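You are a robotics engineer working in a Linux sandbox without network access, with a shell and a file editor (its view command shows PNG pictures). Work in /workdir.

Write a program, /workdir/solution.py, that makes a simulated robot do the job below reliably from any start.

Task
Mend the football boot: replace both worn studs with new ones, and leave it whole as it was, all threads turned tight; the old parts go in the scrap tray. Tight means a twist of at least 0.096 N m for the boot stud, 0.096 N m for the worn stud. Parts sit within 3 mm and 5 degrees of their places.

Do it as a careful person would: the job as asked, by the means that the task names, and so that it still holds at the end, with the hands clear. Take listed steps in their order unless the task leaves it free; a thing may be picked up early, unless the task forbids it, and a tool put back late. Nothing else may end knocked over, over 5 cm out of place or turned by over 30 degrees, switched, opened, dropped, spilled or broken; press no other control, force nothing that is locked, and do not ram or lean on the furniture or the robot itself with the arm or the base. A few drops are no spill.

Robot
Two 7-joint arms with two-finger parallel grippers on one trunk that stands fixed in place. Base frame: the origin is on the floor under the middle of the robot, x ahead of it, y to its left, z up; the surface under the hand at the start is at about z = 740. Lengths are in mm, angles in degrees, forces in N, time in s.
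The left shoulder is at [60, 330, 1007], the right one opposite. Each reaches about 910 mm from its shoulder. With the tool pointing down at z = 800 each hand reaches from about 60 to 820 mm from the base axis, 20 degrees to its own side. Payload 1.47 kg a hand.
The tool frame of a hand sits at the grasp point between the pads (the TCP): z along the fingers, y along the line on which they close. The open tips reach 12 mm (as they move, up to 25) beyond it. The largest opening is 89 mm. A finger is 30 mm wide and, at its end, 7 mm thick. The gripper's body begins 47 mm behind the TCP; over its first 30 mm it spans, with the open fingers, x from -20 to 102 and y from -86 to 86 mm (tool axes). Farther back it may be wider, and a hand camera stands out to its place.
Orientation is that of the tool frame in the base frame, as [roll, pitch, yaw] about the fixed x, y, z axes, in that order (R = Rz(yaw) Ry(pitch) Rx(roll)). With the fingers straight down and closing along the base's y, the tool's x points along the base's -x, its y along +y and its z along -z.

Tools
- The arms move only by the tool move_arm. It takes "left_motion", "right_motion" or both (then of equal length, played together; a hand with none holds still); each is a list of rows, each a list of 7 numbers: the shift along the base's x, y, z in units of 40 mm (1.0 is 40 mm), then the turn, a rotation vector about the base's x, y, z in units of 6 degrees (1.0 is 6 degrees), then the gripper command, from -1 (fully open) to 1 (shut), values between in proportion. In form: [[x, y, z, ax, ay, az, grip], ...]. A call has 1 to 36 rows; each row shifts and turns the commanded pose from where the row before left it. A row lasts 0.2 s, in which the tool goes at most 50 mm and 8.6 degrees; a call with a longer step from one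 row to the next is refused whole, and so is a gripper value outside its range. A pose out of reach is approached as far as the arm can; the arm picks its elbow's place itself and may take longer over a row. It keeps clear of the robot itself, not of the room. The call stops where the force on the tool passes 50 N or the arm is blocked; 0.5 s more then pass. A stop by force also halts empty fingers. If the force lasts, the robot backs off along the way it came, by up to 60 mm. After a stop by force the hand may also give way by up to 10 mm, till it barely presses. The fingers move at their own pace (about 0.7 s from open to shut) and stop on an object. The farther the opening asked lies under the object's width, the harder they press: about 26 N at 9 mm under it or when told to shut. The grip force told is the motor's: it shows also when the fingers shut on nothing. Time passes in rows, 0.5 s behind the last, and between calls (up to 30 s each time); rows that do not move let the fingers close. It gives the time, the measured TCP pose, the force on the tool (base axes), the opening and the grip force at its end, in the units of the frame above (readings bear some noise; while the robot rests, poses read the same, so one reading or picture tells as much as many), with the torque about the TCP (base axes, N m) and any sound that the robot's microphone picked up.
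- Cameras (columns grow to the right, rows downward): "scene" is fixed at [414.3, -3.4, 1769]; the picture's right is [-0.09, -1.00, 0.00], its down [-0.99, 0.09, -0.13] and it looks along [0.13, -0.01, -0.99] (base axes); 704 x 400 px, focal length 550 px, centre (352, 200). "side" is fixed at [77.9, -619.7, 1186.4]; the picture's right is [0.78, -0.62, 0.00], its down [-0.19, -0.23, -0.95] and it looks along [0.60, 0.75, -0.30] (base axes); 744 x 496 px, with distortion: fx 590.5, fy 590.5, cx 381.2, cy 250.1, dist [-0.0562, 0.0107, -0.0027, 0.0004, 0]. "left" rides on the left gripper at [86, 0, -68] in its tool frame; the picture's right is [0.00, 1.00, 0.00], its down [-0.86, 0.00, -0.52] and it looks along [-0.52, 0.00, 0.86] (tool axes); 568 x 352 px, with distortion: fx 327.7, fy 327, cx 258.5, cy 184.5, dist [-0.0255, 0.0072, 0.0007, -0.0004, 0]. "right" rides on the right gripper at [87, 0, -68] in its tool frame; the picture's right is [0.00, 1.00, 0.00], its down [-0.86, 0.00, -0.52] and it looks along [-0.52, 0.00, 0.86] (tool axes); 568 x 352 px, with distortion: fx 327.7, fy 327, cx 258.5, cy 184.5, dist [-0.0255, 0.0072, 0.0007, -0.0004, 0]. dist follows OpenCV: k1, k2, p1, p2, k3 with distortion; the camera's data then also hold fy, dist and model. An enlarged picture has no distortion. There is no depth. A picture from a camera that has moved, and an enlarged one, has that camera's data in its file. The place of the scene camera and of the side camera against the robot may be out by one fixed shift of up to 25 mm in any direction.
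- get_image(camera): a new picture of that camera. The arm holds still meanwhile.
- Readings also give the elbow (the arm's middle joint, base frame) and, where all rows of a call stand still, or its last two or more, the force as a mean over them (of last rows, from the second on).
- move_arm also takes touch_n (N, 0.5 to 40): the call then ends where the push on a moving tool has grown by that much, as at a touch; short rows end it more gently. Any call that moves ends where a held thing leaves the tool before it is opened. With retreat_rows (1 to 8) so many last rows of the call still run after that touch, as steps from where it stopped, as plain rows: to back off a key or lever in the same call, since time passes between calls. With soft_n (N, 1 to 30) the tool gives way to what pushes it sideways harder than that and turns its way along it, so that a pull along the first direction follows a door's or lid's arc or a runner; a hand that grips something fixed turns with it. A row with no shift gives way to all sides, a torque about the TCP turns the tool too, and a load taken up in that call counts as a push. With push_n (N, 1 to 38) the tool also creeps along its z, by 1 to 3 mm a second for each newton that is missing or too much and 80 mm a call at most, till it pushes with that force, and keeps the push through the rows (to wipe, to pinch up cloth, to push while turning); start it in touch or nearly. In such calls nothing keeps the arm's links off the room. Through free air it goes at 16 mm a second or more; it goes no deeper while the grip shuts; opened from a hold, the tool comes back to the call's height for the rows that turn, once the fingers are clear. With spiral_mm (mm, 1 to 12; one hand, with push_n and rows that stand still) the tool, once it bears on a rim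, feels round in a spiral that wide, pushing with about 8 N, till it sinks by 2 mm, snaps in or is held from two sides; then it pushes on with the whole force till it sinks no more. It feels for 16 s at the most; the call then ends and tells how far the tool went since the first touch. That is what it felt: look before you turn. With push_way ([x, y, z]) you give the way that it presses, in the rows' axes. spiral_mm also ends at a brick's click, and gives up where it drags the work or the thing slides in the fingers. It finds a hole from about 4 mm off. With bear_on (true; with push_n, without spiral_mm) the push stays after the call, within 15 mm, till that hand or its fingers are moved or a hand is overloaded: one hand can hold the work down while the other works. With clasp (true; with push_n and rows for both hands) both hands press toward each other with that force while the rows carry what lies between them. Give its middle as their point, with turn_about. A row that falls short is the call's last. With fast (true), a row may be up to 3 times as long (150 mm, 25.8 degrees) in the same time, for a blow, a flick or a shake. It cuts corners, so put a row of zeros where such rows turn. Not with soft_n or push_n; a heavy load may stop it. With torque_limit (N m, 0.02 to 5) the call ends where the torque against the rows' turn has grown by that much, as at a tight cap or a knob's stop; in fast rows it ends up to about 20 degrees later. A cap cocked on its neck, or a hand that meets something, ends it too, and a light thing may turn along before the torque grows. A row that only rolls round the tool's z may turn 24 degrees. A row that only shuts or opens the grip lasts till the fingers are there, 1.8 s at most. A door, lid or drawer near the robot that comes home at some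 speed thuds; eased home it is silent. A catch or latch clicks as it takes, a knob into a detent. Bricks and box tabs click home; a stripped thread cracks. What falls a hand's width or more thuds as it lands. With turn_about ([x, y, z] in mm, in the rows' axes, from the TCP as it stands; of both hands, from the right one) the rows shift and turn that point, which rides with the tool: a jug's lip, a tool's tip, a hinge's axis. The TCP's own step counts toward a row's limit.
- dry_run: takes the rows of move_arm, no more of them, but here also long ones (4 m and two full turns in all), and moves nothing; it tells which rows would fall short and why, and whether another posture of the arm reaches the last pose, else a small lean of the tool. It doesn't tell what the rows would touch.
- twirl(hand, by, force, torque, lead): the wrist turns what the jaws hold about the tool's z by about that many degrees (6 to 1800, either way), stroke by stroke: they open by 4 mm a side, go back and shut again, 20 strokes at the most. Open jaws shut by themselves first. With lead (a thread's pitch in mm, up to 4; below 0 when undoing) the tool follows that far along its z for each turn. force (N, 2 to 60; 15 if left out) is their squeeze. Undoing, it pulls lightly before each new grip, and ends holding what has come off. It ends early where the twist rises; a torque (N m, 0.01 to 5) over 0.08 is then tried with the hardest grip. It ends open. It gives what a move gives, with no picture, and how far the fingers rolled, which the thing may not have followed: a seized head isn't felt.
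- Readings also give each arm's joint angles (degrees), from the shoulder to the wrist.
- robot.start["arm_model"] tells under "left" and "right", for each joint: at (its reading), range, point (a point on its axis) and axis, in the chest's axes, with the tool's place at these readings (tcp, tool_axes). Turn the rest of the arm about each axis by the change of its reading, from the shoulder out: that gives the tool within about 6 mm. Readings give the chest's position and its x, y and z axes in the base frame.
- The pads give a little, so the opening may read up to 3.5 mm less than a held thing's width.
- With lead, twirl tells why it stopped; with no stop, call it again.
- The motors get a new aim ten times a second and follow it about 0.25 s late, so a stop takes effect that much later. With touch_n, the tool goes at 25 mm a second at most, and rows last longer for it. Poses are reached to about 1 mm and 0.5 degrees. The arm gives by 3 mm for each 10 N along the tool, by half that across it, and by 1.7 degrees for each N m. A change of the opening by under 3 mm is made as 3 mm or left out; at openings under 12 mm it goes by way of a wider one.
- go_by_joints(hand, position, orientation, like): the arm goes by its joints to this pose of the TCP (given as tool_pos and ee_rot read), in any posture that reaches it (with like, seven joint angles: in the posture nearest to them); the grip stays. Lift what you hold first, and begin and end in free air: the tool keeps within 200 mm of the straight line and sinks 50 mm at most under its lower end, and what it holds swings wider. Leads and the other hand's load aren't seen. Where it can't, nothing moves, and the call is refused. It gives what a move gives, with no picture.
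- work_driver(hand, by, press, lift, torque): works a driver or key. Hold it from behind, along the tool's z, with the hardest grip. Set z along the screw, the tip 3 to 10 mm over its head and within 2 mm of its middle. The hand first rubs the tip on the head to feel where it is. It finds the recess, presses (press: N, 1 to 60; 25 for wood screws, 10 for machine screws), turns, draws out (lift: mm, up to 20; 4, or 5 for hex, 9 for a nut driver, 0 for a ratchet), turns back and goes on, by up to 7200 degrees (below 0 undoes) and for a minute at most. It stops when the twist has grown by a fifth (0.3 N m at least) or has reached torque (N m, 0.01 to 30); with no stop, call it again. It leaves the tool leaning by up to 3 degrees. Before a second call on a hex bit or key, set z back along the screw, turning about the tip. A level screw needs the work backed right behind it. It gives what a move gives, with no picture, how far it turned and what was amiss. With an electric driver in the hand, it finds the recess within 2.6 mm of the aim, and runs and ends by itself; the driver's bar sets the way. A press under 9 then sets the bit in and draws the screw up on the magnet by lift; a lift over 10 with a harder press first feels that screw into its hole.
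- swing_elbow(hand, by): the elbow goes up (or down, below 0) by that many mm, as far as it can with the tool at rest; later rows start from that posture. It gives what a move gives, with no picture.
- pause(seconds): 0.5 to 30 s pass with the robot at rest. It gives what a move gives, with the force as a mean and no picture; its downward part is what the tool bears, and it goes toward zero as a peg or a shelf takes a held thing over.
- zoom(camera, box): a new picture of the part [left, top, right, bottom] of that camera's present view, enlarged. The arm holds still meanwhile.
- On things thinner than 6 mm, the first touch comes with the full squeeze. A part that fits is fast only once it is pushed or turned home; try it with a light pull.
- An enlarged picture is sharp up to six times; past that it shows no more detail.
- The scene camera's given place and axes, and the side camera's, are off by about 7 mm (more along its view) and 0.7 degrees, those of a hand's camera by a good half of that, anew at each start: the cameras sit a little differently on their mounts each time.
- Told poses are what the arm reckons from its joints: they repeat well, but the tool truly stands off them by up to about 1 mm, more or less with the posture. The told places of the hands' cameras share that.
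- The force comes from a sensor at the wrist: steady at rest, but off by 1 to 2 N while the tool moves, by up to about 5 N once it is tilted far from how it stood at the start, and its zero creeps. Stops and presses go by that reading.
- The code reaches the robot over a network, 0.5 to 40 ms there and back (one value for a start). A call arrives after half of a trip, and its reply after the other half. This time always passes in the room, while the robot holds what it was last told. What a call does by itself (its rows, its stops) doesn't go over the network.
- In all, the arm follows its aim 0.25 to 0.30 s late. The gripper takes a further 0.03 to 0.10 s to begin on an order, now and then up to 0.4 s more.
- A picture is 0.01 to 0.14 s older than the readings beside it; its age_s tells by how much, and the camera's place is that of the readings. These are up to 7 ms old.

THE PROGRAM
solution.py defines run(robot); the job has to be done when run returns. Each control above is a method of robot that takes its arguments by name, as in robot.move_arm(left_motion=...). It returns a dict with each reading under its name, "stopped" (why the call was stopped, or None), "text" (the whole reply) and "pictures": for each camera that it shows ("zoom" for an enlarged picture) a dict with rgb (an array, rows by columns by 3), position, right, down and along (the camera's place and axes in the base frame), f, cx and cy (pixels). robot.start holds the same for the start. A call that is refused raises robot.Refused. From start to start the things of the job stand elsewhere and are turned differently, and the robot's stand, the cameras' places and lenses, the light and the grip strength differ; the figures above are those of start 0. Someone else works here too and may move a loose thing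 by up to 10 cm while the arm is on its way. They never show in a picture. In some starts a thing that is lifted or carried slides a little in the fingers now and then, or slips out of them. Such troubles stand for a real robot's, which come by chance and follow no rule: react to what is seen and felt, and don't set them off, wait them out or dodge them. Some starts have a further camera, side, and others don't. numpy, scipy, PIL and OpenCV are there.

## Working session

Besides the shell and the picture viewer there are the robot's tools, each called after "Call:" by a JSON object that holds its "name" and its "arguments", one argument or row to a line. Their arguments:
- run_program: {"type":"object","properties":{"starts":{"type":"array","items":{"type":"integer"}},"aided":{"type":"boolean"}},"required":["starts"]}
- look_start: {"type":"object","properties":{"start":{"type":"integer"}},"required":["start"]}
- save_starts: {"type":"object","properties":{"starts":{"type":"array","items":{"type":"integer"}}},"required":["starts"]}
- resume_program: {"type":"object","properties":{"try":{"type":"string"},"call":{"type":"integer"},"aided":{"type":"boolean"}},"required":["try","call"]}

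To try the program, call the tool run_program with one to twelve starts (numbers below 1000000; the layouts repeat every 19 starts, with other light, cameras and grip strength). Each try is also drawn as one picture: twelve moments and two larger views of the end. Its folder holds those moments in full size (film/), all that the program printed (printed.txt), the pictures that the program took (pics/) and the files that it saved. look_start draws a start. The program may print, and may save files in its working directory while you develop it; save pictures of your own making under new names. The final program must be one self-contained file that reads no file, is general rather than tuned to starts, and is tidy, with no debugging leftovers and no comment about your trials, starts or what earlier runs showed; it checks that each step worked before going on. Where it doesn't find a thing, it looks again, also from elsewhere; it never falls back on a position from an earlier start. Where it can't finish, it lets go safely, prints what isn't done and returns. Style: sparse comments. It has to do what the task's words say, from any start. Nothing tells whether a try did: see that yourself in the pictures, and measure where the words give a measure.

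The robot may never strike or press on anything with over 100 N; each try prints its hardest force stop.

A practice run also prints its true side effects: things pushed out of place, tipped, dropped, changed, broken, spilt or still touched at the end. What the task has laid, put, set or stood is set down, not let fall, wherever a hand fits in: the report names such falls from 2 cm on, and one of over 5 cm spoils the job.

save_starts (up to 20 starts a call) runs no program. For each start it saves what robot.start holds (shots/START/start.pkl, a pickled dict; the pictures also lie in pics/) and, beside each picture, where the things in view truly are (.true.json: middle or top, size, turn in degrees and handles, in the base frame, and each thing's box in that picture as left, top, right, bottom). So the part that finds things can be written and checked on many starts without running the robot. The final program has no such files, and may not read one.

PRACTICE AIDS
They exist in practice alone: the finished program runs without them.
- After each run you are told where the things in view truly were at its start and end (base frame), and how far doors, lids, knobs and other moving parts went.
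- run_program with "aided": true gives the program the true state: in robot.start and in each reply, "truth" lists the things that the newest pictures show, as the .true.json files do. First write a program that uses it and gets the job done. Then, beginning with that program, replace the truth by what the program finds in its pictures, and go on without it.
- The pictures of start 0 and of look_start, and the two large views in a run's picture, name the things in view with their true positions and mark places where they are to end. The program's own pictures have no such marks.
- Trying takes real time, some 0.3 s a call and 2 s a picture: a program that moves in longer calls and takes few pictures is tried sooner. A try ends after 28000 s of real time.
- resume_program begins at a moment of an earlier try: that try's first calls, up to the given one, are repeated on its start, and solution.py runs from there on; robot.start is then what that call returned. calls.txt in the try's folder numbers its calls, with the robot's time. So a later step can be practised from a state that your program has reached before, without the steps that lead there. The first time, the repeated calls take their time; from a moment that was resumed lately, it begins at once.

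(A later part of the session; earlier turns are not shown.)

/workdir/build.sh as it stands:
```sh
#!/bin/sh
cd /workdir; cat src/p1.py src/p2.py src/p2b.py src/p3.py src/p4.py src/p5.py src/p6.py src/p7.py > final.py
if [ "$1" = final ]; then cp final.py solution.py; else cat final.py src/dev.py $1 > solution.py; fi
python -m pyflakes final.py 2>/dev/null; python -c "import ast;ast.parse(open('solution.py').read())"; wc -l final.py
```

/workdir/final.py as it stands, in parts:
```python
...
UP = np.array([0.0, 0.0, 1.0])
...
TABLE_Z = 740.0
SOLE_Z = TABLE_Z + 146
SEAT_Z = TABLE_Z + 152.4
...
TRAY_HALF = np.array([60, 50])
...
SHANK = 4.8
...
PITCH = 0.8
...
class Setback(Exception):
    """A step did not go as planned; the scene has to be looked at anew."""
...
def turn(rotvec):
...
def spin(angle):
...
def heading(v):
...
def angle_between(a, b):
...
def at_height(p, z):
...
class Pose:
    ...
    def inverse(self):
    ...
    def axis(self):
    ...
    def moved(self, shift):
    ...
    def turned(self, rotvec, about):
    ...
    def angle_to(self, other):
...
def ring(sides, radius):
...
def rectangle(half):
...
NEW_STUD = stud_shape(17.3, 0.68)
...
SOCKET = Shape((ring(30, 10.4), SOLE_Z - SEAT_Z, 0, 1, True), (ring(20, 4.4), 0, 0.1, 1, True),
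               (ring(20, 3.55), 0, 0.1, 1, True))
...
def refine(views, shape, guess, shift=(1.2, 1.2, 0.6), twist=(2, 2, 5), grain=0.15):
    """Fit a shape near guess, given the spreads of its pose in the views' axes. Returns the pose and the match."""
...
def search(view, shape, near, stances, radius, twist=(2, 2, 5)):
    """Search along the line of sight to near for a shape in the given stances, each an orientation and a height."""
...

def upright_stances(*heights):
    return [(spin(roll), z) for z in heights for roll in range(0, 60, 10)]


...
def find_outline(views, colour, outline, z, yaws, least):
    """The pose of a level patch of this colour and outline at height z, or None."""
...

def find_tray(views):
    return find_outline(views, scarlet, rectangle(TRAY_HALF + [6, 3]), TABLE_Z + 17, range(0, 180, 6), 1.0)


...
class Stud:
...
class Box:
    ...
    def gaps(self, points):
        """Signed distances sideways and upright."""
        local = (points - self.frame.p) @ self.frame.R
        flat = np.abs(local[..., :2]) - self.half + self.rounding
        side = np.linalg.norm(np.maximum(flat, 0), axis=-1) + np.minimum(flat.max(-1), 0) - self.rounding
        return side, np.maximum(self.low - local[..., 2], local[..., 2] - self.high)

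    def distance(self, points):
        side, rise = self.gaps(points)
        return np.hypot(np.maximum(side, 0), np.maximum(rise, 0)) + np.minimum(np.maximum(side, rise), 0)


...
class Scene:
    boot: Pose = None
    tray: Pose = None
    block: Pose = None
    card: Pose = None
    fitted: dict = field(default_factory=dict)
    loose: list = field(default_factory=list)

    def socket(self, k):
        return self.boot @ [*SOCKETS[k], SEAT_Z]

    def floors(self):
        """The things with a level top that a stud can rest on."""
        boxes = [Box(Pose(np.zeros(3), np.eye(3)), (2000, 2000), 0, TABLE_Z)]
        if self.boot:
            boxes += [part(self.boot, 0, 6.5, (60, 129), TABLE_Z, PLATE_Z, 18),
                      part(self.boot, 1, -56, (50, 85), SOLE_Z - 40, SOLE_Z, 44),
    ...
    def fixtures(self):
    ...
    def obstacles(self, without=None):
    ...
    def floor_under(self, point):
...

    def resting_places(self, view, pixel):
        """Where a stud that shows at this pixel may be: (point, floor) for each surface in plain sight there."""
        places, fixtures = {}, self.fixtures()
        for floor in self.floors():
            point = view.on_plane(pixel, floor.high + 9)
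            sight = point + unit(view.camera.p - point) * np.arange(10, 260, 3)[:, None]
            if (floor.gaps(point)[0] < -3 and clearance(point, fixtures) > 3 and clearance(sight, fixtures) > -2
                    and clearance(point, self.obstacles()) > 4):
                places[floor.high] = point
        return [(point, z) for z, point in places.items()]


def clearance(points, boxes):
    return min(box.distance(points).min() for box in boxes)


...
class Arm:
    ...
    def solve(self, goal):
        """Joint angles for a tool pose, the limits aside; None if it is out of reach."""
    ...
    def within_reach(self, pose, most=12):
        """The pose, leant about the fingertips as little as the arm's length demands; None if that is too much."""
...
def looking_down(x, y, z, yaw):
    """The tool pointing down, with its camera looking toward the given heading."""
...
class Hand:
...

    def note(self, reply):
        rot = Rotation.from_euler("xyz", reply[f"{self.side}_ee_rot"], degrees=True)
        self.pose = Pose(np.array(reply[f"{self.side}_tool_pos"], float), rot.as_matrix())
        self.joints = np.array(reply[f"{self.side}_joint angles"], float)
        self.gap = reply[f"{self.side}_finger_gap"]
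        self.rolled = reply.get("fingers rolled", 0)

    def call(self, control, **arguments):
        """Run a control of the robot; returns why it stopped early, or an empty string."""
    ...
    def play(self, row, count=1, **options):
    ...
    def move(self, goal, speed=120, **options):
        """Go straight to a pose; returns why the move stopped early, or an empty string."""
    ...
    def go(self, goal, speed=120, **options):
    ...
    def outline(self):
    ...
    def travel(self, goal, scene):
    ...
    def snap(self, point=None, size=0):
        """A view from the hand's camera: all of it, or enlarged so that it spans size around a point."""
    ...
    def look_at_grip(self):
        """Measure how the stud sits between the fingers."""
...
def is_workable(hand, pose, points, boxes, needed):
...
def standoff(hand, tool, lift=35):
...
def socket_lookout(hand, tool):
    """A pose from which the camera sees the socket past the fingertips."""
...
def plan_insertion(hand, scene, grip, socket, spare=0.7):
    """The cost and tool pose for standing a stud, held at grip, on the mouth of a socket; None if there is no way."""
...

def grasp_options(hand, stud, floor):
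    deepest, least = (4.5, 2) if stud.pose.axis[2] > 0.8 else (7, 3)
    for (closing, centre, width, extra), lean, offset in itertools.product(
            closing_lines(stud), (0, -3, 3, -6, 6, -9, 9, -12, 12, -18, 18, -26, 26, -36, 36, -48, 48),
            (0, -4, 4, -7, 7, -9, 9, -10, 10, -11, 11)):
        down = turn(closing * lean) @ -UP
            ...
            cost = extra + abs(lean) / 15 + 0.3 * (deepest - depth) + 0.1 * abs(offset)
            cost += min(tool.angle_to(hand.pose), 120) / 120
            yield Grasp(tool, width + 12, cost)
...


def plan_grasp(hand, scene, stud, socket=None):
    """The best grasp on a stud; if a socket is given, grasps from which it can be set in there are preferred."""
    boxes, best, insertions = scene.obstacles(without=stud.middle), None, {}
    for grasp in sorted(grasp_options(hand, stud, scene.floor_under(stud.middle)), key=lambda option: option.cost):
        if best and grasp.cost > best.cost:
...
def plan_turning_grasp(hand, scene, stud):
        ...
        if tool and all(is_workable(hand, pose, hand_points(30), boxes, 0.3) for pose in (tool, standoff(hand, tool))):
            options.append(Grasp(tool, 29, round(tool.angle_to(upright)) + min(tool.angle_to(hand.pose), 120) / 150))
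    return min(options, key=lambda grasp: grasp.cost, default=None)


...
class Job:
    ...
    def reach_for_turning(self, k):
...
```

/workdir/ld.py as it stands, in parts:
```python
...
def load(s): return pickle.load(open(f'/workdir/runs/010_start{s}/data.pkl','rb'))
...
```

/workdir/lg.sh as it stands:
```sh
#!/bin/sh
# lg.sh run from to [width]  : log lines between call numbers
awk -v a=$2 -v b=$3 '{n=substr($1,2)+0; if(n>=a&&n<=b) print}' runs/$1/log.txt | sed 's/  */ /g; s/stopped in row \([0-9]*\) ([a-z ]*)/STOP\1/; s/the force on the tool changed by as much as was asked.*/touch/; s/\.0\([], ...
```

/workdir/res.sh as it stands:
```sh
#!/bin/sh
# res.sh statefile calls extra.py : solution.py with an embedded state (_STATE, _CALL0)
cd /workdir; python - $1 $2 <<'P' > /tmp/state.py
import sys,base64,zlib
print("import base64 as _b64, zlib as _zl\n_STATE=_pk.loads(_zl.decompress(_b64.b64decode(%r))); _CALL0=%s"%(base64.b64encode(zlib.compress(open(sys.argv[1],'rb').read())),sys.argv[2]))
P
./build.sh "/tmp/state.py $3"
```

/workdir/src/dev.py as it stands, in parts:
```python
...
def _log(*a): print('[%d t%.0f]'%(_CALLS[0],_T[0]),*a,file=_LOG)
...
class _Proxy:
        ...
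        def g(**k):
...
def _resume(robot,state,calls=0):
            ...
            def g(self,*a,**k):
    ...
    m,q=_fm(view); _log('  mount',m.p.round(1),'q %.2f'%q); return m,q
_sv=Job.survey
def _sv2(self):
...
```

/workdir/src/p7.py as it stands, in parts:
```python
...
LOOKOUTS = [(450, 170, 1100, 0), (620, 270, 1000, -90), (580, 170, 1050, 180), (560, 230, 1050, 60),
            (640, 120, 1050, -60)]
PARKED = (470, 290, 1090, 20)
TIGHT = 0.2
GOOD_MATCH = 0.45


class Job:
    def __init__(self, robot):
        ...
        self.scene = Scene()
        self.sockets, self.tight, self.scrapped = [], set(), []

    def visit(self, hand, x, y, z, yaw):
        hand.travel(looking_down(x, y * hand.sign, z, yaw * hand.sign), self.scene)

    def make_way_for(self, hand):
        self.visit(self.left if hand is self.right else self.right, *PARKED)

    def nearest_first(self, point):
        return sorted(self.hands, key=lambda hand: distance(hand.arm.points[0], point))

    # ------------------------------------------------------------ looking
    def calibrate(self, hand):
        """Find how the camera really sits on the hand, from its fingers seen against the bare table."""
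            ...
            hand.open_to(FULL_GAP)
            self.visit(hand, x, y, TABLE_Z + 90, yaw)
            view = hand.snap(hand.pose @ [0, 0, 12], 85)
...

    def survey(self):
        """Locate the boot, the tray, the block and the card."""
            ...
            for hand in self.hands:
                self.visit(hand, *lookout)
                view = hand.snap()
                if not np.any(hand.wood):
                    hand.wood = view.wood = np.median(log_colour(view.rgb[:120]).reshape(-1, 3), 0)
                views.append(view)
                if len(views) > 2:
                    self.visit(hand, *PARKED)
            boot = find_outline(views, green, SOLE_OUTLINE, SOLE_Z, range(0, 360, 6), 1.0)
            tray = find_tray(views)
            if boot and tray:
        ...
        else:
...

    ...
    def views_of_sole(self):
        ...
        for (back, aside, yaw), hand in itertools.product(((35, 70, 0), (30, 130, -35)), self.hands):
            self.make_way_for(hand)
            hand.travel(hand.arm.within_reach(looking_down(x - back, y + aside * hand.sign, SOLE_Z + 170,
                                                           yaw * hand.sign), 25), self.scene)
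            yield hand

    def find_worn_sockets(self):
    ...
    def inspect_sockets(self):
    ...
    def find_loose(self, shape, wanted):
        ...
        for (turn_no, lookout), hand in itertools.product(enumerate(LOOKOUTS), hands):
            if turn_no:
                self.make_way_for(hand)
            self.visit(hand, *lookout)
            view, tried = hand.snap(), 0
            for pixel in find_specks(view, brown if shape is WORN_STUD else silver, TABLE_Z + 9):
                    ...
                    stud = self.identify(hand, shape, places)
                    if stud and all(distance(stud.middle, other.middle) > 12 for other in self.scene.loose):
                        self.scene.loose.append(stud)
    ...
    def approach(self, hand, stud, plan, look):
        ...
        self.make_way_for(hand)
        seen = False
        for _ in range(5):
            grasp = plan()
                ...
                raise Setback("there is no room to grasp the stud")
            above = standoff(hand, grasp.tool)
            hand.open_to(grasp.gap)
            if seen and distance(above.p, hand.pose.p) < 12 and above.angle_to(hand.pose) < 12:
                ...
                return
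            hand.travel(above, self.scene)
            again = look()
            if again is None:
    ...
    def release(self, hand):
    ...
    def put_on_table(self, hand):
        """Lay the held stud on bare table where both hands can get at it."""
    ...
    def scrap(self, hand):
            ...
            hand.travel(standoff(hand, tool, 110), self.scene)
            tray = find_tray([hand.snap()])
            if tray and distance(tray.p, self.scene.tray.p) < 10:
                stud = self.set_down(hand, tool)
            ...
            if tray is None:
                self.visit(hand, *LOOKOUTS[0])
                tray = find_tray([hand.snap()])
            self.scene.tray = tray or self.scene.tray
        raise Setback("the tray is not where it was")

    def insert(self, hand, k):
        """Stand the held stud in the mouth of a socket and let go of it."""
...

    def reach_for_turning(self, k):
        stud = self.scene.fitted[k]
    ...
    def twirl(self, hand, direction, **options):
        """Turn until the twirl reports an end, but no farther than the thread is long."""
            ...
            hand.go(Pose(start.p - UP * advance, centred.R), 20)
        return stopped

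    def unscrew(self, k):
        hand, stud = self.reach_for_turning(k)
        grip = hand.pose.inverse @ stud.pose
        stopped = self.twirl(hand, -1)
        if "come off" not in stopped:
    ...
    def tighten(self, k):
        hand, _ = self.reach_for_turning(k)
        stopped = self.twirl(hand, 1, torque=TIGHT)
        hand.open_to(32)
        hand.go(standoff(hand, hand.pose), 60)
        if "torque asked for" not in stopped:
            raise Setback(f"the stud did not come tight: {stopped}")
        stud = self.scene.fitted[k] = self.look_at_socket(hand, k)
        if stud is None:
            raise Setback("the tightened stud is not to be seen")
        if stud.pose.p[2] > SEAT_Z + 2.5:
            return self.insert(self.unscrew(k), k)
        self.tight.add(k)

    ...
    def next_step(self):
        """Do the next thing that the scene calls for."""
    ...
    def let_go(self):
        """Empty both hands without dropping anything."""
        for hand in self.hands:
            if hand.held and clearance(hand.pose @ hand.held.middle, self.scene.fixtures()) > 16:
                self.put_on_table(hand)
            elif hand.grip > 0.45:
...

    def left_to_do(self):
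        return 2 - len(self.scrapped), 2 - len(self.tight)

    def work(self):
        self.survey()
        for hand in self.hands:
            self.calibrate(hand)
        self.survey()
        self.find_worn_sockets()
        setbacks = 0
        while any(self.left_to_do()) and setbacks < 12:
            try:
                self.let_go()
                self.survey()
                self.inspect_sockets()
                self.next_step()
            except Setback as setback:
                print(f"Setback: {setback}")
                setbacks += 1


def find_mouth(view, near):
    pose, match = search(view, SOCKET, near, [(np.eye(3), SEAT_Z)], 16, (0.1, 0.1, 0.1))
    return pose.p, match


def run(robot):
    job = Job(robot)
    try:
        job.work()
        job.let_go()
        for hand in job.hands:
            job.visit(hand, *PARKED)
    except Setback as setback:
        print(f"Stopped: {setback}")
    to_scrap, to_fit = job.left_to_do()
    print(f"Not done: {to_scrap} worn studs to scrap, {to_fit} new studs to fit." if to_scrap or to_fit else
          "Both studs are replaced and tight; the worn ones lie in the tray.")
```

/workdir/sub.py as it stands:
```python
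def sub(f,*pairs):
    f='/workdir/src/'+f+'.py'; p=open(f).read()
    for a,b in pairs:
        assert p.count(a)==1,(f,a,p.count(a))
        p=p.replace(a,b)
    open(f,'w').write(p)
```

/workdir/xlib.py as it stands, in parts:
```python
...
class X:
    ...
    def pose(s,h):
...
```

```bash
cd /workdir
cat t7.py; cat tv.py | head -40; grep -h "search o.*_new\|search o.*_worn" runs/015_start{11,4}/log.txt | awk '{z=$7; sub(/\|.*/,"",z); if (z+0<880) print}' | sed 's/  */ /g' | cut -c1-120 | awk '{m=$14; if (m+0<0.6) print}' | head -50
```

```text
import pickle,json,glob,time,sys
exec(open('final.py').read())
from ld import load,SS
from tv import tview,calib
class R: start=pickle.load(open('shots/0/start.pkl','rb'))
H=[Hand(R,h) for h in('left','right')]
def fp(P): return '(%.0f %.0f %.0f tilt %.0f hd %.0f x %.0f)'%(*P.p,angle_between(P.axis,UP),heading(P.axis),heading(P.R[:,0]))
for s in SS:
    D=load(s); C=calib(D); T={t['name']:t for t in D['truth']}
    P=lambda t:Pose(at_height(t.get('centre',t.get('top')),0),spin(t['yaw']+90))
    sc=Scene(P(T['football boot']),P(T['scrap tray']),P(T['stud block']))
    sc.fitted={k:None if k in(0,3) else Stud(NEW_STUD,Pose(sc.socket(k),np.eye(3))) for k in range(6)}
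    for sh in [x for x in D['shots'] if x['name']=='loose'][::2]:
        v=tview(sh,C); v=View(sh['pic'],Pose(v.camera.p,v.camera.R)); c=np.array(sh['P'])
        ps,m=search(v,NEW_STUD,c,resting_stances(NEW_STUD,758 if c[2]>760 else 740),12); sc.loose.append(Stud(NEW_STUD,ps))
    for st in sc.loose:
        print(s,fp(st.pose))
        for k in (3,0):
            t=time.time(); g=plan_grasp(H[1],sc,st,sc.socket(k))
            print('     ',k,g and '%s gap %.0f cost %.1f fits %s grip %s'%(fp(g.tool),g.gap,g.cost,g.fits,fp(g.tool.inverse@st.pose)),'%.1fs'%(time.time()-t))
from ld import *
import time
exec(open('src/p1.py').read()); exec(open('src/p2.py').read())
def mkview(p,corr=None):
    cam=Pose(np.array(p['position'],float),Rotation.from_matrix(np.array([p['right'],p['down'],p['along']]).T).as_matrix())
    return View(p,cam if corr is None else cam@corr)
def draw(view,shape,pose,size=300,half=None,col=(255,0,255)):
    im=view.rgb.copy(); pts,runs=shape.visible(pose.inverse@view.camera.p)
    for u in view.project(pose@pts): cv2.circle(im,tuple((u*16).astype(int)),14,col,-1,cv2.LINE_AA,4)
    c=view.project(pose@(UP*6)).astype(int); h=half or int(view.scale_at(pose.p)*19)
    im=cv2.copyMakeBorder(im,600,600,600,600,0); c=np.clip(c,-300,800)+600
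    return cv2.resize(im[c[1]-h:c[1]+h,c[0]-h:c[0]+h],(size,size),interpolation=cv2.INTER_AREA)
exec(open('src/p2b.py').read())
def toolpose(sh): return Pose(*pose(sh['read'],sh['h']))
def calib(D):
    C={}
    for sh in D['shots']:
        if sh['name']=='fingers':
            v=mkview(sh['pic']); told=toolpose(sh).inverse@v.camera; v.camera=told
            m,q=fit_mount(v); C[sh['h']]=(told.inverse@m,q,v,m,told)
    return C
def tview(sh,C): return View(sh['pic'],toolpose(sh)@C[sh['h']][3])
exec(open('src/p3.py').read())
def wood(D,h): return np.median(log_colour([s for s in D['shots'] if s['name']=='fingers' and s['h']==h][0]['pic']['rgb'][:150]).reshape(-1,3),0)
def wview(D,sh,C): return View(sh['pic'],toolpose(sh)@C[sh['h']][3],wood(D,sh['h']))
[141 t517] search o035_new (728.2 -236.1 750.6|tilt 106.2 hd 105 x -75) m 0.57 near [728.0, -230.0, 749.0]
[142 t517] search o036_new (790.1 190.9 747.7|tilt 88.6 hd -163 x -89) m 0.23 near [798.0, 200.0, 749.0]
[401 t981] search o112_new (791.4 192.2 747.6|tilt 87.1 hd -164 x -113) m 0.23 near [798.0, 202.0, 749.0]
[578 t1292] search o164_new (790.9 191.3 747.4|tilt 86.9 hd -165 x -111) m 0.25 near [796.0, 202.0, 749.0]
[581 t1292] search o168_new (621.8 -162.7 759.2|tilt 87.2 hd 161 x 105) m 0.27 near [609.4, -169.9, 760.0]
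[648 t1413] search o188_new (781.8 187.5 744.8|tilt 2.7 hd -18 x 42) m 0.25 near [796.0, 202.0, 749.0]
[652 t1413] search o193_new (621.6 -180.0 759.6|tilt 89.4 hd 88 x 33) m 0.29 near [607.5, -168.0, 760.0]
[124 t539] search o026_new (585.8 -299.8 744.9|tilt 1.3 hd 141 x 28) m 0.57 near [590.0, -304.0, 749.0]
[131 t588] search o028_new (587.4 -300.6 744.8|tilt 3.1 hd 106 x 29) m 0.55 near [585.7, -299.7, 749.0]
[131 t588] search o029_new (576.3 -299.4 765.6|tilt 86.5 hd 36 x 43) m 0.32 near [583.7, -289.2, 767.0]
[321 t1108] search o067_new (430.5 -121.7 744.6|tilt 7.5 hd -179 x 1) m 0.58 near [430.4, -121.1, 749.0]
[358 t1176] search o075_new (448.7 58.1 745.1|tilt 5.0 hd -7 x -2) m 0.45 near [454.0, 66.0, 749.0]
[364 t1195] search o076_new (465.6 58.7 749.0|tilt 87.0 hd 147 x 151) m 0.36 near [449.1, 58.0, 749.0]
[383 t1232] search o080_new (449.8 59.0 745.3|tilt 3.6 hd -33 x -2) m 0.44 near [454.0, 66.0, 749.0]
[384 t1232] search o081_new (721.0 268.8 748.1|tilt 87.5 hd 175 x -172) m 0.17 near [724.0, 282.0, 749.0]
[402 t1270] search o088_new (449.5 58.4 745.1|tilt 1.6 hd -19 x 3) m 0.44 near [454.0, 66.0, 749.0]
[403 t1270] search o089_new (707.3 281.5 750.7|tilt 108.0 hd -93 x 84) m 0.15 near [722.0, 282.0, 749.0]
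[405 t1270] search o092_new (382.7 -310.4 750.5|tilt 105.9 hd 99 x -83) m 0.02 near [380.0, -314.0, 749.0]
[423 t1307] search o097_new (448.9 58.7 745.2|tilt 3.5 hd -10 x -3) m 0.45 near [454.0, 68.0, 749.0]
[424 t1307] search o098_new (709.0 266.4 748.5|tilt 90.8 hd 20 x -89) m 0.16 near [722.0, 282.0, 749.0]
[443 t1342] search o105_new (449.2 58.5 745.2|tilt 2.7 hd 20 x 3) m 0.45 near [454.0, 68.0, 749.0]
[444 t1342] search o106_new (711.0 266.8 748.4|tilt 88.9 hd 15 x -53) m 0.17 near [722.0, 282.0, 749.0]
[446 t1342] search o109_new (382.5 -304.5 757.9|tilt 178.6 hd 7 x 39) m 0.02 near [380.0, -316.0, 749.0]
[467 t1383] search o114_new (449.0 59.0 745.1|tilt 3.9 hd -11 x -3) m 0.43 near [454.0, 66.0, 749.0]
[468 t1383] search o115_new (714.3 273.2 747.8|tilt 86.9 hd -171 x -112) m 0.24 near [722.0, 282.0, 749.0]
[488 t1421] search o122_new (449.3 58.1 745.1|tilt 2.8 hd 22 x 2) m 0.45 near [454.0, 66.0, 749.0]
[489 t1421] search o123_new (714.7 268.3 747.5|tilt 87.9 hd -177 x -146) m 0.19 near [722.0, 280.0, 749.0]
[490 t1421] search o125_new (389.6 -313.4 750.4|tilt 105.8 hd 128 x -58) m 0.03 near [380.0, -316.0, 749.0]
[509 t1459] search o131_new (449.5 59.2 745.1|tilt 3.6 hd -40 x -2) m 0.44 near [454.0, 68.0, 749.0]
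[510 t1459] search o132_new (712.3 267.7 748.8|tilt 91.3 hd 15 x -173) m 0.16 near [722.0, 282.0, 749.0]
```

```bash
cd /workdir && d=runs/015_start4; [ -f $d/o075_new.jpg ] || d=runs/015_start11; ls runs/015_start{4,11}/o075*; python mont.py 3 0.8 runs/015_start4/o075_new.jpg runs/015_start4/o076_new.jpg runs/015_start4/o080_new.jpg runs/015_start4/o067_new.jpg runs/015_start4/o028_new.jpg runs/015_start4/o081_new.jpg; ./lg.sh 015_start4 340 366 170 | grep -v "^\S* \S* go_by" | cut -c1-150
```

```text
runs/015_start11/o075_new.jpg
runs/015_start11/o075_new.pkl
runs/015_start4/o075_new.jpg
runs/015_start4/o075_new.pkl
[340 t1135] move_ l [450.7,64,768.6] e [-0.1,0,0] g 30.8 F [0.4,0.4,-0.2] q [34,20,0,128,0,32,124] 
[341 t1136] move_ l [450.4,64.2,798.9] e [-0.3,0.2,0.3] g 30.8 F [0.2,0.4,-0.2] q [34,16,0,128,0,37,124] 
[342 t1138] move_ l [450.3,64.3,830.3] e [-0.2,0.2,0.3] g 30.8 F [0.1,0.8,-0.1] q [34,12,0,127,0,42,124] 
[353 t1170] search o072_block (598.6 -255.8 -1.1|tilt 0.0 hd 28 x 12) m 0.84 near [599.9,-255.1,752]
[353 t1170] = survey boot 605 -0 0 tray 671 208 -2 block 599 -256 12 card 741 -112 0
[355 t1174] search o073_new (577.5 99.4 897.3|tilt 2.6 hd 46 x 11) m 0.39 near [583.5,97,900.4]
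[355 t1174] search o074_socket (586.0 97.1 893.0|tilt 0.0 hd 166 x 0) m 0.87 near [583.5,97,892.4]
[355 t1174] > next_step
[355 t1174] > fetch_new
[355 t1174] > find_loose 1
[358 t1176] search o075_new (448.7 58.1 745.1|tilt 5.0 hd -7 x -2) m 0.45 near [454,66,749]
[358 t1176] plan left (449.1 58.0 769.6|tilt 180.0 hd 0 x -152) gap 29 cost 0.9 fits True grip (0.3 0.2 24.5|tilt 175.0 hd -145 x -150) 2.5s
[358 t1176] plan right (449.1 58.0 769.6|tilt 180.0 hd 0 x 148) gap 29 cost 0.8 fits True grip (0.3 -0.1 24.5|tilt 175.0 hd 155 x 150) 4.5s
[358 t1176] > pick_loose right (448.7 58.1 745.1|tilt 5.0 hd -7 x -2)
[359 t1184] move_ l [570.3,70.7,1057] e [0,-0.2,-0.1] g 30.8 F [0.1,0.7,0.1] q [26,20,2,77,0,84,-153] 
[360 t1187] plan right (449.1 58.0 769.6|tilt 180.0 hd 0 x 148) gap 29 cost 0.8 fits True grip (0.3 -0.1 24.5|tilt 175.0 hd 155 x 150) 3.7s
[361 t1192] move_ r [450.1,-170,1100.1] e [0.1,0,0.1] g 29.9 F [0.1,-0.3,0.6] q [22,-11,0,107,0,84,-158] 
[363 t1195] move_ r [448.9,58.1,804.7] e [-0.2,0.1,0.1] g 29.9 F [0.5,0.2,0.8] q [43,27,2,109,-2,44,-102] 
[364 t1195] search o076_new (465.6 58.7 749.0|tilt 87.0 hd 147 x 151) m 0.36 near [449.1,58,749]
[364 t1195] ! SETBACK in pick_loose the stud is no longer where it was
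[364 t1195] ! SETBACK in fetch_new the stud is no longer where it was
[364 t1195] ! SETBACK in next_step the stud is no longer where it was
```

View /workdir/v/a.png

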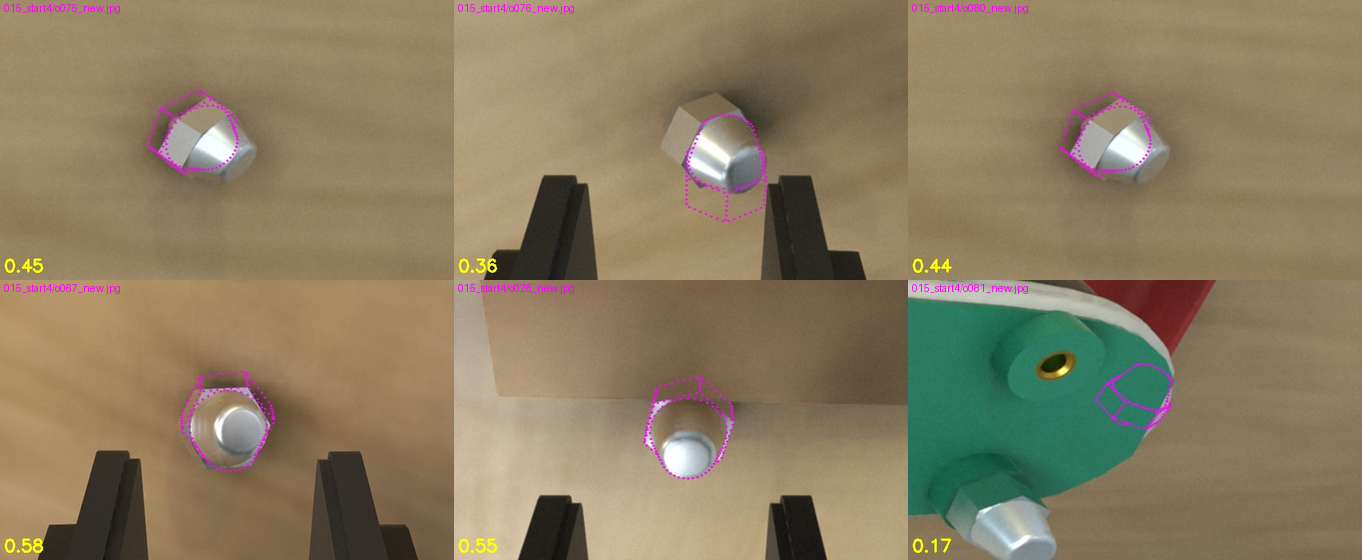

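```bash
cd /workdir && python - <<'E'
from sub import sub
sub('p2',("""on either end, on a flat, or tipped on its cone.""","""on either end, on a flat, or tipped either way."""),
("for tilt, rise in ((90, 8.5), (106, 10.4)):","for tilt, rise in ((38, 5.25), (90, 8.5), (106, 10.4)):"))
sub('p5',("""        self.rolled = reply""","""        self.lift_force = reply[f"{self.side}_contact_force"][2]
        self.rolled = reply"""))
sub('p6',('''def socket_lookout(hand, tool):
    """A pose from which the camera sees the socket past the fingertips."""
    return hand.arm.within_reach(tool.moved(UP * 32 - at_height(tool.axis, 0) * 85))
''','''def socket_lookouts(hand, tool):
    """Two poses near the one for setting a stud in, from which the camera sees the socket past either finger."""
    above = tool.moved(UP * HOVER - at_height(tool.axis, 0) * 40)
    aside = at_height(tool.R[:, 1], 0) * (45 if tool.is_level else 32)
    return [hand.arm.within_reach(above.moved(aside * side)) for side in (-1, 1)]
'''),
("and is_workable(hand, socket_lookout(hand, tool), points, boxes, 8)):","and all(is_workable(hand, pose, points, boxes, 7) for pose in socket_lookouts(hand, tool))):"),
("""@dataclass
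class Grasp""","""HOVER = 28


@dataclass
class Grasp"""),
("""        depth = min(deepest, (centre[2] - floor - 1.1 - dip) / -down[2])
        if depth >= least:
""","""        room = (centre[2] - floor - 1.1 - dip) / -down[2]
        for depth in {min(depth, room) for depth in depths if room >= least}:
"""),
("    deepest, least = (4.5, 2) if stud.pose.axis[2] > 0.8 else (7, 3)\n","""    rise = stud.pose.axis[2]
    depths, least = ((4.5,), 2) if rise > 0.93 else ((7, 4.5), 3) if rise > 0.5 else ((7,), 3)
"""),
("0.3 * (deepest - depth)","0.3 * (depths[0] - depth)"),
("if abs(axis[2]) > 0.8:","if abs(axis[2]) > 0.93:"),
('''    stud = hand.taken_at @ hand.held.pose
    lowest = (hand.taken_at @ hand.outline())[:, 2].min()
''','''    rest = hand.taken_at
    if (rest @ hand.held.pose).axis[2] < -0.8:
        # A stud that stood on its tip is leant so far that it comes to lie.
        rest = rest.turned(rest.R[:, 1] * 40, rest.p)
    stud, lowest = rest @ hand.held.pose, (rest @ hand.outline())[:, 2].min()
'''),
("tool = hand.taken_at.turned(UP * yaw","tool = rest.turned(UP * yaw"))
E
./build.sh; python - <<'E'
import json,glob
for s in range(19):
    T={}
    for f in glob.glob(f'/workdir/shots/{s}/pics/*.true.json'):
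        for t in json.load(open(f))['things']:
            if t['name']=='boot stud' and t['centre'][2]<880: T[tuple(t['centre'])]=(t['tilt'],t['yaw'])
    print(s,T)
E
cat > t8.py <<'E'
import pickle,json,glob,time,sys,cProfile,pstats
exec(open('final.py').read())
class R: start=pickle.load(open('shots/0/start.pkl','rb'))
H=[Hand(R,h) for h in('left','right')]
def fp(P): return '(%.0f %.0f %.0f tilt %.0f hd %.0f x %.0f)'%(*P.p,angle_between(P.axis,UP),heading(P.axis),heading(P.R[:,0]))
P=lambda x,y,a:Pose(np.array([x,y,0.]),spin(a))
def scene(bx=608,by=1):
    sc=Scene(P(bx,by,0),P(640,245+by,10),P(610,-230+by,0),P(bx+140,by,0))
    sc.fitted={k:None if k in(0,3) else Stud(NEW_STUD,Pose(sc.socket(k),np.eye(3))) for k in range(6)}
    return sc
def stud(x,y,tilt,yaw,floor=740): return Stud(NEW_STUD,Pose(np.array([x,y,floor+{0:4.8,38:5.25,90:8.5,106:10.4,180:17.9}[tilt]]),spin(yaw)@turn([0,tilt,0])))
def show(h,sc,st,k):
    t=time.time(); g=plan_grasp(h,sc,st,sc.socket(k))
    print(fp(st.pose),h.side[0],k,g and '%s gap %.0f cost %.1f fits %s grip %s'%(fp(g.tool),g.gap,g.cost,g.fits,fp(g.tool.inverse@st.pose)),'%.1fs'%(time.time()-t))
if __name__=='__main__':
    sc=scene()
    pr=cProfile.Profile(); pr.enable()
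    show(H[1],sc,stud(331,-243,90,30),0); show(H[0],sc,stud(700,-330,90,30),0); show(H[1],sc,stud(450,-60,38,30),3);show(H[1],sc,stud(450,-60,90,-90),3)
    pr.disable(); pstats.Stats(pr).sort_stats('cumtime').print_stats(14)
    print(H[1].arm.limits, H[1].arm.solve(looking_down(331,-243,770,0)))
E
python t8.py | cut -c1-170
```

```text
1369 final.py
0 {(647.0, -283.0, 749.0): (106, -146.0), (638.0, -168.0, 748.0): (90, -4.0)}
1 {(712.0, -246.0, 749.0): (106, -73.0), (581.0, -288.0, 748.0): (90, -119.0)}
2 {(572.0, -234.0, 764.0): (0, 96.0), (688.0, -192.0, 749.0): (106, 51.0)}
3 {(628.0, -230.0, 764.0): (0, 90.0), (728.0, -197.0, 751.0): (0, -164.0)}
4 {(587.0, -300.0, 751.0): (0, 58.0), (629.0, -196.0, 749.0): (106, -174.0)}
5 {(597.0, -199.0, 749.0): (106, -155.0), (742.0, -298.0, 749.0): (106, -57.0)}
6 {(638.0, -243.0, 749.0): (106, -155.0), (688.0, -185.0, 764.0): (0, 91.0)}
7 {(540.0, -193.0, 749.0): (106, 90.0), (682.0, -201.0, 764.0): (0, 84.0)}
8 {(600.0, -144.0, 751.0): (0, 2.0), (519.0, -166.0, 749.0): (106, -114.0)}
9 {(612.0, -284.0, 749.0): (106, 2.0), (492.0, -190.0, 748.0): (90, 125.0)}
10 {(499.0, -252.0, 749.0): (106, -90.0), (638.0, -237.0, 764.0): (0, 100.0)}
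11 {(726.0, -226.0, 749.0): (106, 41.0), (685.0, -277.0, 764.0): (0, 80.0)}
12 {(576.0, -290.0, 764.0): (0, 89.0), (525.0, -307.0, 748.0): (90, -87.0)}
13 {(537.0, -332.0, 749.0): (106, -18.0), (603.0, -340.0, 749.0): (106, -19.0)}
14 {(511.0, -216.0, 749.0): (106, 82.0), (628.0, -179.0, 764.0): (0, 94.0)}
15 {(539.0, -234.0, 748.0): (90, 33.0), (676.0, -232.0, 748.0): (90, -146.0)}
16 {(620.0, -197.0, 749.0): (106, -10.0), (656.0, -259.0, 764.0): (0, 88.0)}
17 {(575.0, -265.0, 764.0): (0, 104.0), (569.0, -187.0, 748.0): (90, -97.0)}
18 {(581.0, -375.0, 749.0): (106, -174.0), (637.0, -282.0, 749.0): (106, -10.0)}
(331 -243 748 tilt 90 hd 30 x 30) r 0 (342 -236 766 tilt 180 hd 0 x 30) gap 32 cost 3.0 fits True grip (-13 0 18 tilt 90 hd -0 x -0) 3.8s
(700 -330 748 tilt 90 hd 30 x 30) l 0 None 8.2s
(450 -60 745 tilt 38 hd 30 x 30) r 3 (459 -55 770 tilt 171 hd 30 x 30) gap 32 cost 5.6 fits True grip (-14 0 23 tilt 133 hd 0 x 0) 2.0s
(450 -60 748 tilt 90 hd -90 x -90) r 3 (450 -64 766 tilt 180 hd 0 x -90) gap 32 cost 10.7 fits False grip (-4 0 18 tilt 90 hd 0 x 0) 8.2s
         8639529 function calls (8630449 primitive calls) in 22.282 seconds

   Ordered by: cumulative time
   List reduced from 147 to 14 due to restriction <14>

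   ncalls  tottime  percall  cumtime  percall filename:lineno(function)
        4    0.000    0.000   22.283    5.571 /workdir/t8.py:12(show)
        4    0.075    0.019   22.282    5.570 <string>:892(plan_grasp)
     2076    0.022    0.000   17.813    0.009 <string>:820(is_workable)
     3513    0.007    0.000   13.162    0.004 <string>:560(clearance)
    25184    0.032    0.000   13.161    0.001 {built-in method builtins.min}
    80799    0.072    0.000   13.129    0.000 <string>:561(<genexpr>)
    77286    1.732    0.000   12.863    0.000 <string>:485(distance)
    77294    3.650    0.000   11.132    0.000 <string>:478(gaps)
     3081    0.740    0.000    7.830    0.003 <string>:608(solve)
   372900    7.189    0.000    7.189    0.000 {method 'reduce' of 'numpy.ufunc' objects}
      135    0.001    0.000    7.055    0.052 {built-in method builtins.all}
      619    0.002    0.000    6.802    0.011 <string>:907(<genexpr>)
    92755    0.054    0.000    4.935    0.000 {method 'max' of 'numpy.ndarray' objects}


[[-175.  175.]
 [-116.  118.]
 [-175.  175.]
 [  -3.  181.]
 [-175.  175.]
 [ -95.  178.]
 [-175.  175.]] [ 1.77879529e+01 -8.72397650e+00  0.00000000e+00  1.66515704e+02
  1.19709972e-02  2.22098288e+01 -1.62191475e+02]
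```

```bash
cd /workdir && python - <<'E'
from sub import sub
sub('p4',('''        local = (points - self.frame.p) @ self.frame.R
        flat = np.abs(local[..., :2]) - self.half + self.rounding
        side = np.linalg.norm(np.maximum(flat, 0), axis=-1) + np.minimum(flat.max(-1), 0) - self.rounding
        return side, np.maximum(self.low - local[..., 2], local[..., 2] - self.high)

    def distance(self, points):
        side, rise = self.gaps(points)
        return np.hypot(np.maximum(side, 0), np.maximum(rise, 0)) + np.minimum(np.maximum(side, rise), 0)
''','''        x, y, z = self.frame.R.T @ (points - self.frame.p).T
        long, wide = np.subtract(self.half, self.rounding)
        return past_corner(abs(x) - long, abs(y) - wide) - self.rounding, np.maximum(self.low - z, z - self.high)


def past_corner(a, b):
    """The signed distance from a right-angled corner, given those from its two sides."""
    return np.sqrt(np.maximum(a, 0) ** 2 + np.maximum(b, 0) ** 2) + np.minimum(np.maximum(a, b), 0)
'''),
("return min(box.distance(points).min() for box in boxes)","return min(past_corner(*box.gaps(points)).min() for box in boxes)"),
("""    loose: list = field(default_factory=list)
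""","""    loose: list = field(default_factory=list)
    failed_grasps: list = field(default_factory=list)
"""),
("""    def resting_places(""","""    def failures_near(self, tool):
        return sum(distance(tool.p, other.p) < 15 and tool.angle_to(other) < 14 for other in self.failed_grasps)

    def resting_places("""))
sub('p3',('''def find_tray(views):
    return find_outline(views, scarlet, rectangle(TRAY_HALF + [6, 3]), TABLE_Z + 17, range(0, 180, 6), 1.0)
''','''def find_tray(views, before):
    yaws = np.arange(-90, 90, 6) + (heading(before.R[:, 0]) if before else 0)
    return find_outline(views, scarlet, rectangle(TRAY_HALF + [6, 3]), TABLE_Z + 17, yaws, 1.0)
'''))
sub('p6',("def grasp_options(hand, stud, floor):\n    rise = stud.pose.axis[2]","def grasp_options(hand, scene, stud):\n    floor, rise = scene.floor_under(stud.middle), stud.pose.axis[2]"),
("cost += min(tool.angle_to(hand.pose), 120) / 120","cost += min(tool.angle_to(hand.pose), 120) / 120 + 2 * scene.failures_near(tool)"),
("""    boxes, best, insertions =""","""    if distance(hand.arm.points[0], stud.middle) > 930:
        return None
    boxes, best, insertions ="""),
("grasp_options(hand, stud, scene.floor_under(stud.middle))","grasp_options(hand, scene, stud)"),
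("""            options.append(Grasp(tool, 29, round(tool.angle_to(upright)) + min(tool.angle_to(hand.pose), 120) / 150))
""","""            cost = round(tool.angle_to(upright)) + 3 * scene.failures_near(tool)
            options.append(Grasp(tool, 29, cost + min(tool.angle_to(hand.pose), 120) / 150))
"""))
sub('p2',('''def upright_stances(''','''def find_mouth(view, near):
    pose, match = search(view, SOCKET, near, [(np.eye(3), SEAT_Z)], 16, (0.1, 0.1, 0.1))
    return pose.p, match


def upright_stances('''))
sub('p7',('''        self.sockets, self.tight, self.scrapped = [], set(), []

    def visit(self, hand, x, y, z, yaw):
        hand.travel(looking_down(x, y * hand.sign, z, yaw * hand.sign), self.scene)

    def make_way_for(self, hand):
        self.visit(self.left if hand is self.right else self.right, *PARKED)
''','''        self.sockets, self.tight, self.scrapped = [], set(), []
        self.last_grasp = None

    def park(self, hand):
        hand.travel(hand.own_side(*PARKED), self.scene)

    def bring(self, hand, pose):
        """Take one hand to a pose, with the other out of its way."""
        self.park(self.left if hand is self.right else self.right)
        hand.travel(pose, self.scene)
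'''),
("self.visit(hand, x, y, TABLE_Z + 90, yaw)","self.bring(hand, hand.own_side(x, y, TABLE_Z + 90, yaw))"),
("""                self.visit(hand, *lookout)
                view = hand.snap()
""","""                self.bring(hand, hand.own_side(*lookout))
                view = hand.snap()
"""),
("""                if len(views) > 2:
                    self.visit(hand, *PARKED)
""",""),
("tray = find_tray(views)","tray = find_tray(views, scene.tray)"),
("""            self.make_way_for(hand)
            hand.travel(hand.arm.within_reach(looking_down(x - back, y + aside * hand.sign, SOLE_Z + 170,
                                                           yaw * hand.sign), 25), self.scene)
""","""            lookout = hand.own_side(x - back, y * hand.sign + aside, SOLE_Z + 170, yaw)
            self.bring(hand, hand.arm.within_reach(lookout, 25))
"""),
("""            if turn_no:
                self.make_way_for(hand)
            self.visit(hand, *lookout)
""","""            self.bring(hand, hand.own_side(*lookout))
"""),
("if stud and all(distance(stud.middle, other.middle) > 12 for other in self.scene.loose):","if stud and clearance(stud.middle, self.scene.obstacles()) > 2:"),
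("""        self.make_way_for(hand)
        seen = False
""","""        seen = False
"""),
("""            above = standoff(hand, grasp.tool)
""","""            above, self.last_grasp = standoff(hand, grasp.tool), grasp.tool
"""),
("""            hand.travel(above, self.scene)
""","""            self.bring(hand, above)
"""),
("""            tray = find_tray([hand.snap()])
            if tray and""","""            tray = find_tray([hand.snap()], self.scene.tray)
            if tray and"""),
("""                self.visit(hand, *LOOKOUTS[0])
                tray = find_tray([hand.snap()])
""","""                self.bring(hand, hand.own_side(*LOOKOUTS[0]))
                tray = find_tray([hand.snap()], self.scene.tray)
"""),
('''def find_mouth(view, near):
    pose, match = search(view, SOCKET, near, [(np.eye(3), SEAT_Z)], 16, (0.1, 0.1, 0.1))
    return pose.p, match


''',''),
("""        return stopped

    def unscrew""","""        return stopped, advance

    def unscrew"""),
("stopped = self.twirl(hand, -1)","stopped, _ = self.twirl(hand, -1)"),
("stopped = self.twirl(hand, 1, torque=TIGHT)","stopped, advance = self.twirl(hand, 1, torque=TIGHT)"),
("""        if "torque asked for" not in stopped:
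            raise Setback(f"the stud did not come tight: {stopped}")
""",""),
("""        if stud.pose.p[2] > SEAT_Z + 2.5:
            return self.insert(self.unscrew(k), k)
""","""        is_tight = "torque asked for" in stopped
        if stud.pose.p[2] > SEAT_Z + 2.5 and not (is_tight and advance > SHANK - 1.2):
            return self.insert(self.unscrew(k), k)
        if not is_tight:
            raise Setback(f"the stud did not come tight: {stopped}")
"""),
("""            if hand.held and clearance(hand.pose @ hand.held.middle, self.scene.fixtures()) > 16:
""","""            if hand.held and not hand.move(hand.pose.moved(UP * 12), 15, touch_n=10):
"""))
p=open('src/p7.py').read()
a=p.index('    def insert(self'); b=p.index('    def reach_for_turning')
p=p[:a]+'''    def locate_mouth(self, hand, tool, near):
        """Triangulate the mouth of a socket from either side of the pose in which the held stud is to go in."""
        views = []
        for lookout in sorted(socket_lookouts(hand, tool), key=lambda pose: distance(pose.p, hand.pose.p)):
            hand.travel(lookout, self.scene)
            views.append(hand.snap(near, 60))
            near, match = find_mouth(views[-1], near)
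            if match < GOOD_MATCH:
                raise Setback("the empty socket is not where it was")
        return refine(views, SOCKET, Pose(near, np.eye(3)), (2, 2, 2), (0.1, 0.1, 0.1))[0].p

    def thread_takes(self, hand, tool):
        """Touch down with the held stud; if a light pull then meets resistance, it stands in the thread's mouth."""
        hand.go(tool.moved(UP * 5), 30, touch_n=5)
        hand.play(np.zeros(6), 3)
        unloaded = hand.lift_force
        hand.move(tool.moved(UP * -4), 6, touch_n=2.5)
        down = hand.pose
        for _ in range(6):
            hand.move(hand.aim.moved(UP * 0.8))
            if hand.pose.p[2] > down.p[2] + 1.3:
                break
            if hand.lift_force < unloaded - 0.65:
                hand.move(down)
                return True
        hand.go(hand.pose.moved(UP * 5), 30)
        return False

    def insert(self, hand, k):
        """Stand the held stud in the mouth of a socket and let go of it."""
        socket, seen_for = self.scene.socket(k), None
        for _ in range(6):
            plan = plan_insertion(hand, self.scene, hand.held.pose, socket)
            if plan is None:
                return self.put_on_table(hand)
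            tool = plan[1]
            if seen_for is None or seen_for.angle_to(tool) > 20:
                error, seen_for = self.locate_mouth(hand, tool, socket) - socket, tool
                hand.look_at_grip()
                continue
            hand.go(tool.moved(error + UP * HOVER), 60)
            for offset in [(0, 0), *ring(6, 2.4)]:
                if self.thread_takes(hand, tool.moved(error + [*offset, 0])):
                    return self.release(hand)
            hand.go(tool.moved(error + UP * HOVER), 60)
            seen_for = None
        raise Setback("the stud does not find its socket")

'''+p[b:]
a=p.index('    def left_to_do'); 
p=p[:a]+'''    def left_to_do(self):
        return 2 - len(self.scrapped), 2 - len(self.tight)

    def get_ready(self):
        self.survey()
        for hand in self.hands:
            self.calibrate(hand)
        self.survey()
        self.find_worn_sockets()

    def work(self):
        """Take step after step, each from a fresh look, for as long as they lead somewhere."""
        patience = PATIENCE
        while any(self.left_to_do()) and patience:
            before, self.last_grasp = self.left_to_do(), None
            try:
                self.let_go()
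                if not self.sockets:
                    self.get_ready()
                self.survey()
                self.inspect_sockets()
                self.next_step()
            except Setback as setback:
                print(f"Setback: {setback}")
                self.scene.failed_grasps += [self.last_grasp] if self.last_grasp else []
            patience = patience - 1 if self.left_to_do() == before else PATIENCE

    def withdraw(self):
        for _ in range(3):
            with suppress(Setback):
                self.let_go()
                for hand in self.hands:
                    self.park(hand)
                return


def run(robot):
    job = Job(robot)
    try:
        job.work()
    finally:
        job.withdraw()
    to_scrap, to_fit = job.left_to_do()
    print(f"Not done: {to_scrap} worn studs to scrap, {to_fit} new studs to fit." if to_scrap or to_fit else
          "Both studs are replaced and tight; the worn ones lie in the tray.")
'''
p=p.replace("GOOD_MATCH = 0.45\n","GOOD_MATCH = 0.45\nPATIENCE = 10\n")
open('src/p7.py','w').write(p)
sub('p5',('''    def note(self, reply):''','''    def own_side(self, x, y, z, yaw):
        """A pose looking down, given for the left hand and mirrored for the right."""
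        return looking_down(x, y * self.sign, z, yaw * self.sign)

    def note(self, reply):'''))
sub('dev',("_sv=Job.survey","""_lm=Job.locate_mouth
def _lm2(self,hand,tool,near):
    p=_lm(self,hand,tool,near); _log('  MOUTH',p.round(1),'near',near.round(1)); self._mouth=p; return p
Job.locate_mouth=_lm2
_tt=Job.thread_takes
def _tt2(self,hand,tool):
    r=_tt(self,hand,tool); _log('  PECK',r,'tip-mouth',(hand.pose@hand.held.pose@(UP*-SHANK)-self._mouth).round(1)); return r
Job.thread_takes=_tt2
_sv=Job.survey"""))
E
grep -n "visit\|make_way\|\.distance(" src/p*.py; ./build.sh; python t8.py | head -4 | cut -c1-170
```

```text
1417 final.py
(331 -243 748 tilt 90 hd 30 x 30) r 0 (342 -236 766 tilt 180 hd 0 x 30) gap 32 cost 3.0 fits True grip (-13 0 18 tilt 90 hd -0 x -0) 2.0s
(700 -330 748 tilt 90 hd 30 x 30) l 0 None 0.0s
(450 -60 745 tilt 38 hd 30 x 30) r 3 (459 -55 770 tilt 171 hd 30 x 30) gap 32 cost 5.6 fits True grip (-14 0 23 tilt 133 hd 0 x 0) 1.4s
(450 -60 748 tilt 90 hd -90 x -90) r 3 (450 -64 766 tilt 180 hd 0 x -90) gap 32 cost 10.7 fits False grip (-4 0 18 tilt 90 hd 0 x 0) 4.4s
```

```bash
cd /workdir && python mkstate.py && cat > x2.py <<'E'

def run(robot):
    job=_resume(robot,_STATE,_CALL0); h=job.right; sc=job.scene
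    job.insert(h,0)
    job.calibrate(job.left)
    job.scrapped=[np.array([-22.,0,750]),np.array([22.,0,750])]
    job.survey(); job.inspect_sockets(); job.next_step()
    job.survey(); job.inspect_sockets()
    sc.fitted[2]=Stud(NEW_STUD,Pose(sc.socket(2),np.eye(3)))
    hand,_=job.reach_for_turning(2)
    hand.call('twirl',hand=hand.side,by=60,lead=PITCH,torque=0.1)
E
./res.sh /tmp/s15.pkl 127 x2.py
```

```text
1417 final.py
```

Call:
{"name": "resume_program", "arguments": {
  "try": "015_start15",
  "call": 127,
  "aided": true
}}

```text
start 15: the program ran to its end; ended at 638 s after 75 calls; force stops 0; side effects: none; picture: runs/017_start15/film.png
truly, at the start (base frame, mm): boot stud middle [539.0, -234.0, 748.0], turned 33.0 degrees; boot stud middle [629.0, 148.0, 899.0], turned -90.0 degrees; boot stud middle [577.0, 23.0, 899.0], turned -90.0 degrees; boot stud middle [676.0, -232.0, 748.0], turned -146.0 degrees; boot stud middle [584.0, -33.0, 899.0], turned -90.0 degrees; boot stud middle [640.0, -33.0, 899.0], turned -90.0 degrees; worn stud middle [586.0, 148.0, 896.0], turned -90.0 degrees; worn stud middle [639.0, 23.0, 896.0], turned -90.0 degrees; scrap tray top [594.0, 291.0, 744.0], turned -70.0 degrees; stud block middle [608.0, -180.0, 749.0], turned -90.0 degrees; football boot middle [608.0, 51.0, 816.0], turned -90.0 degrees
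truly, at the end (base frame, mm): boot stud middle [539.0, -234.0, 748.0], turned 33.0 degrees; boot stud middle [629.0, 148.0, 899.0], turned -90.0 degrees; boot stud middle [577.0, 23.0, 899.0], turned -90.0 degrees; boot stud middle [584.0, -33.0, 899.0], turned -90.0 degrees; boot stud middle [640.0, -33.0, 899.0], turned -90.0 degrees; worn stud middle [577.0, 279.0, 753.0], turned -100.0 degrees; worn stud middle [617.0, 295.0, 753.0], turned -100.0 degrees; scrap tray top [594.0, 291.0, 744.0], turned -70.0 degrees; football boot middle [608.0, 51.0, 816.0], turned -90.0 degrees; stud block middle [608.0, -180.0, 749.0], turned -90.0 degrees; boot stud leaflet middle [825.0, 107.0, 873.0], turned -102.0 degrees; scrap tray middle [594.0, 291.0, 752.0], turned -70.0 degrees
```

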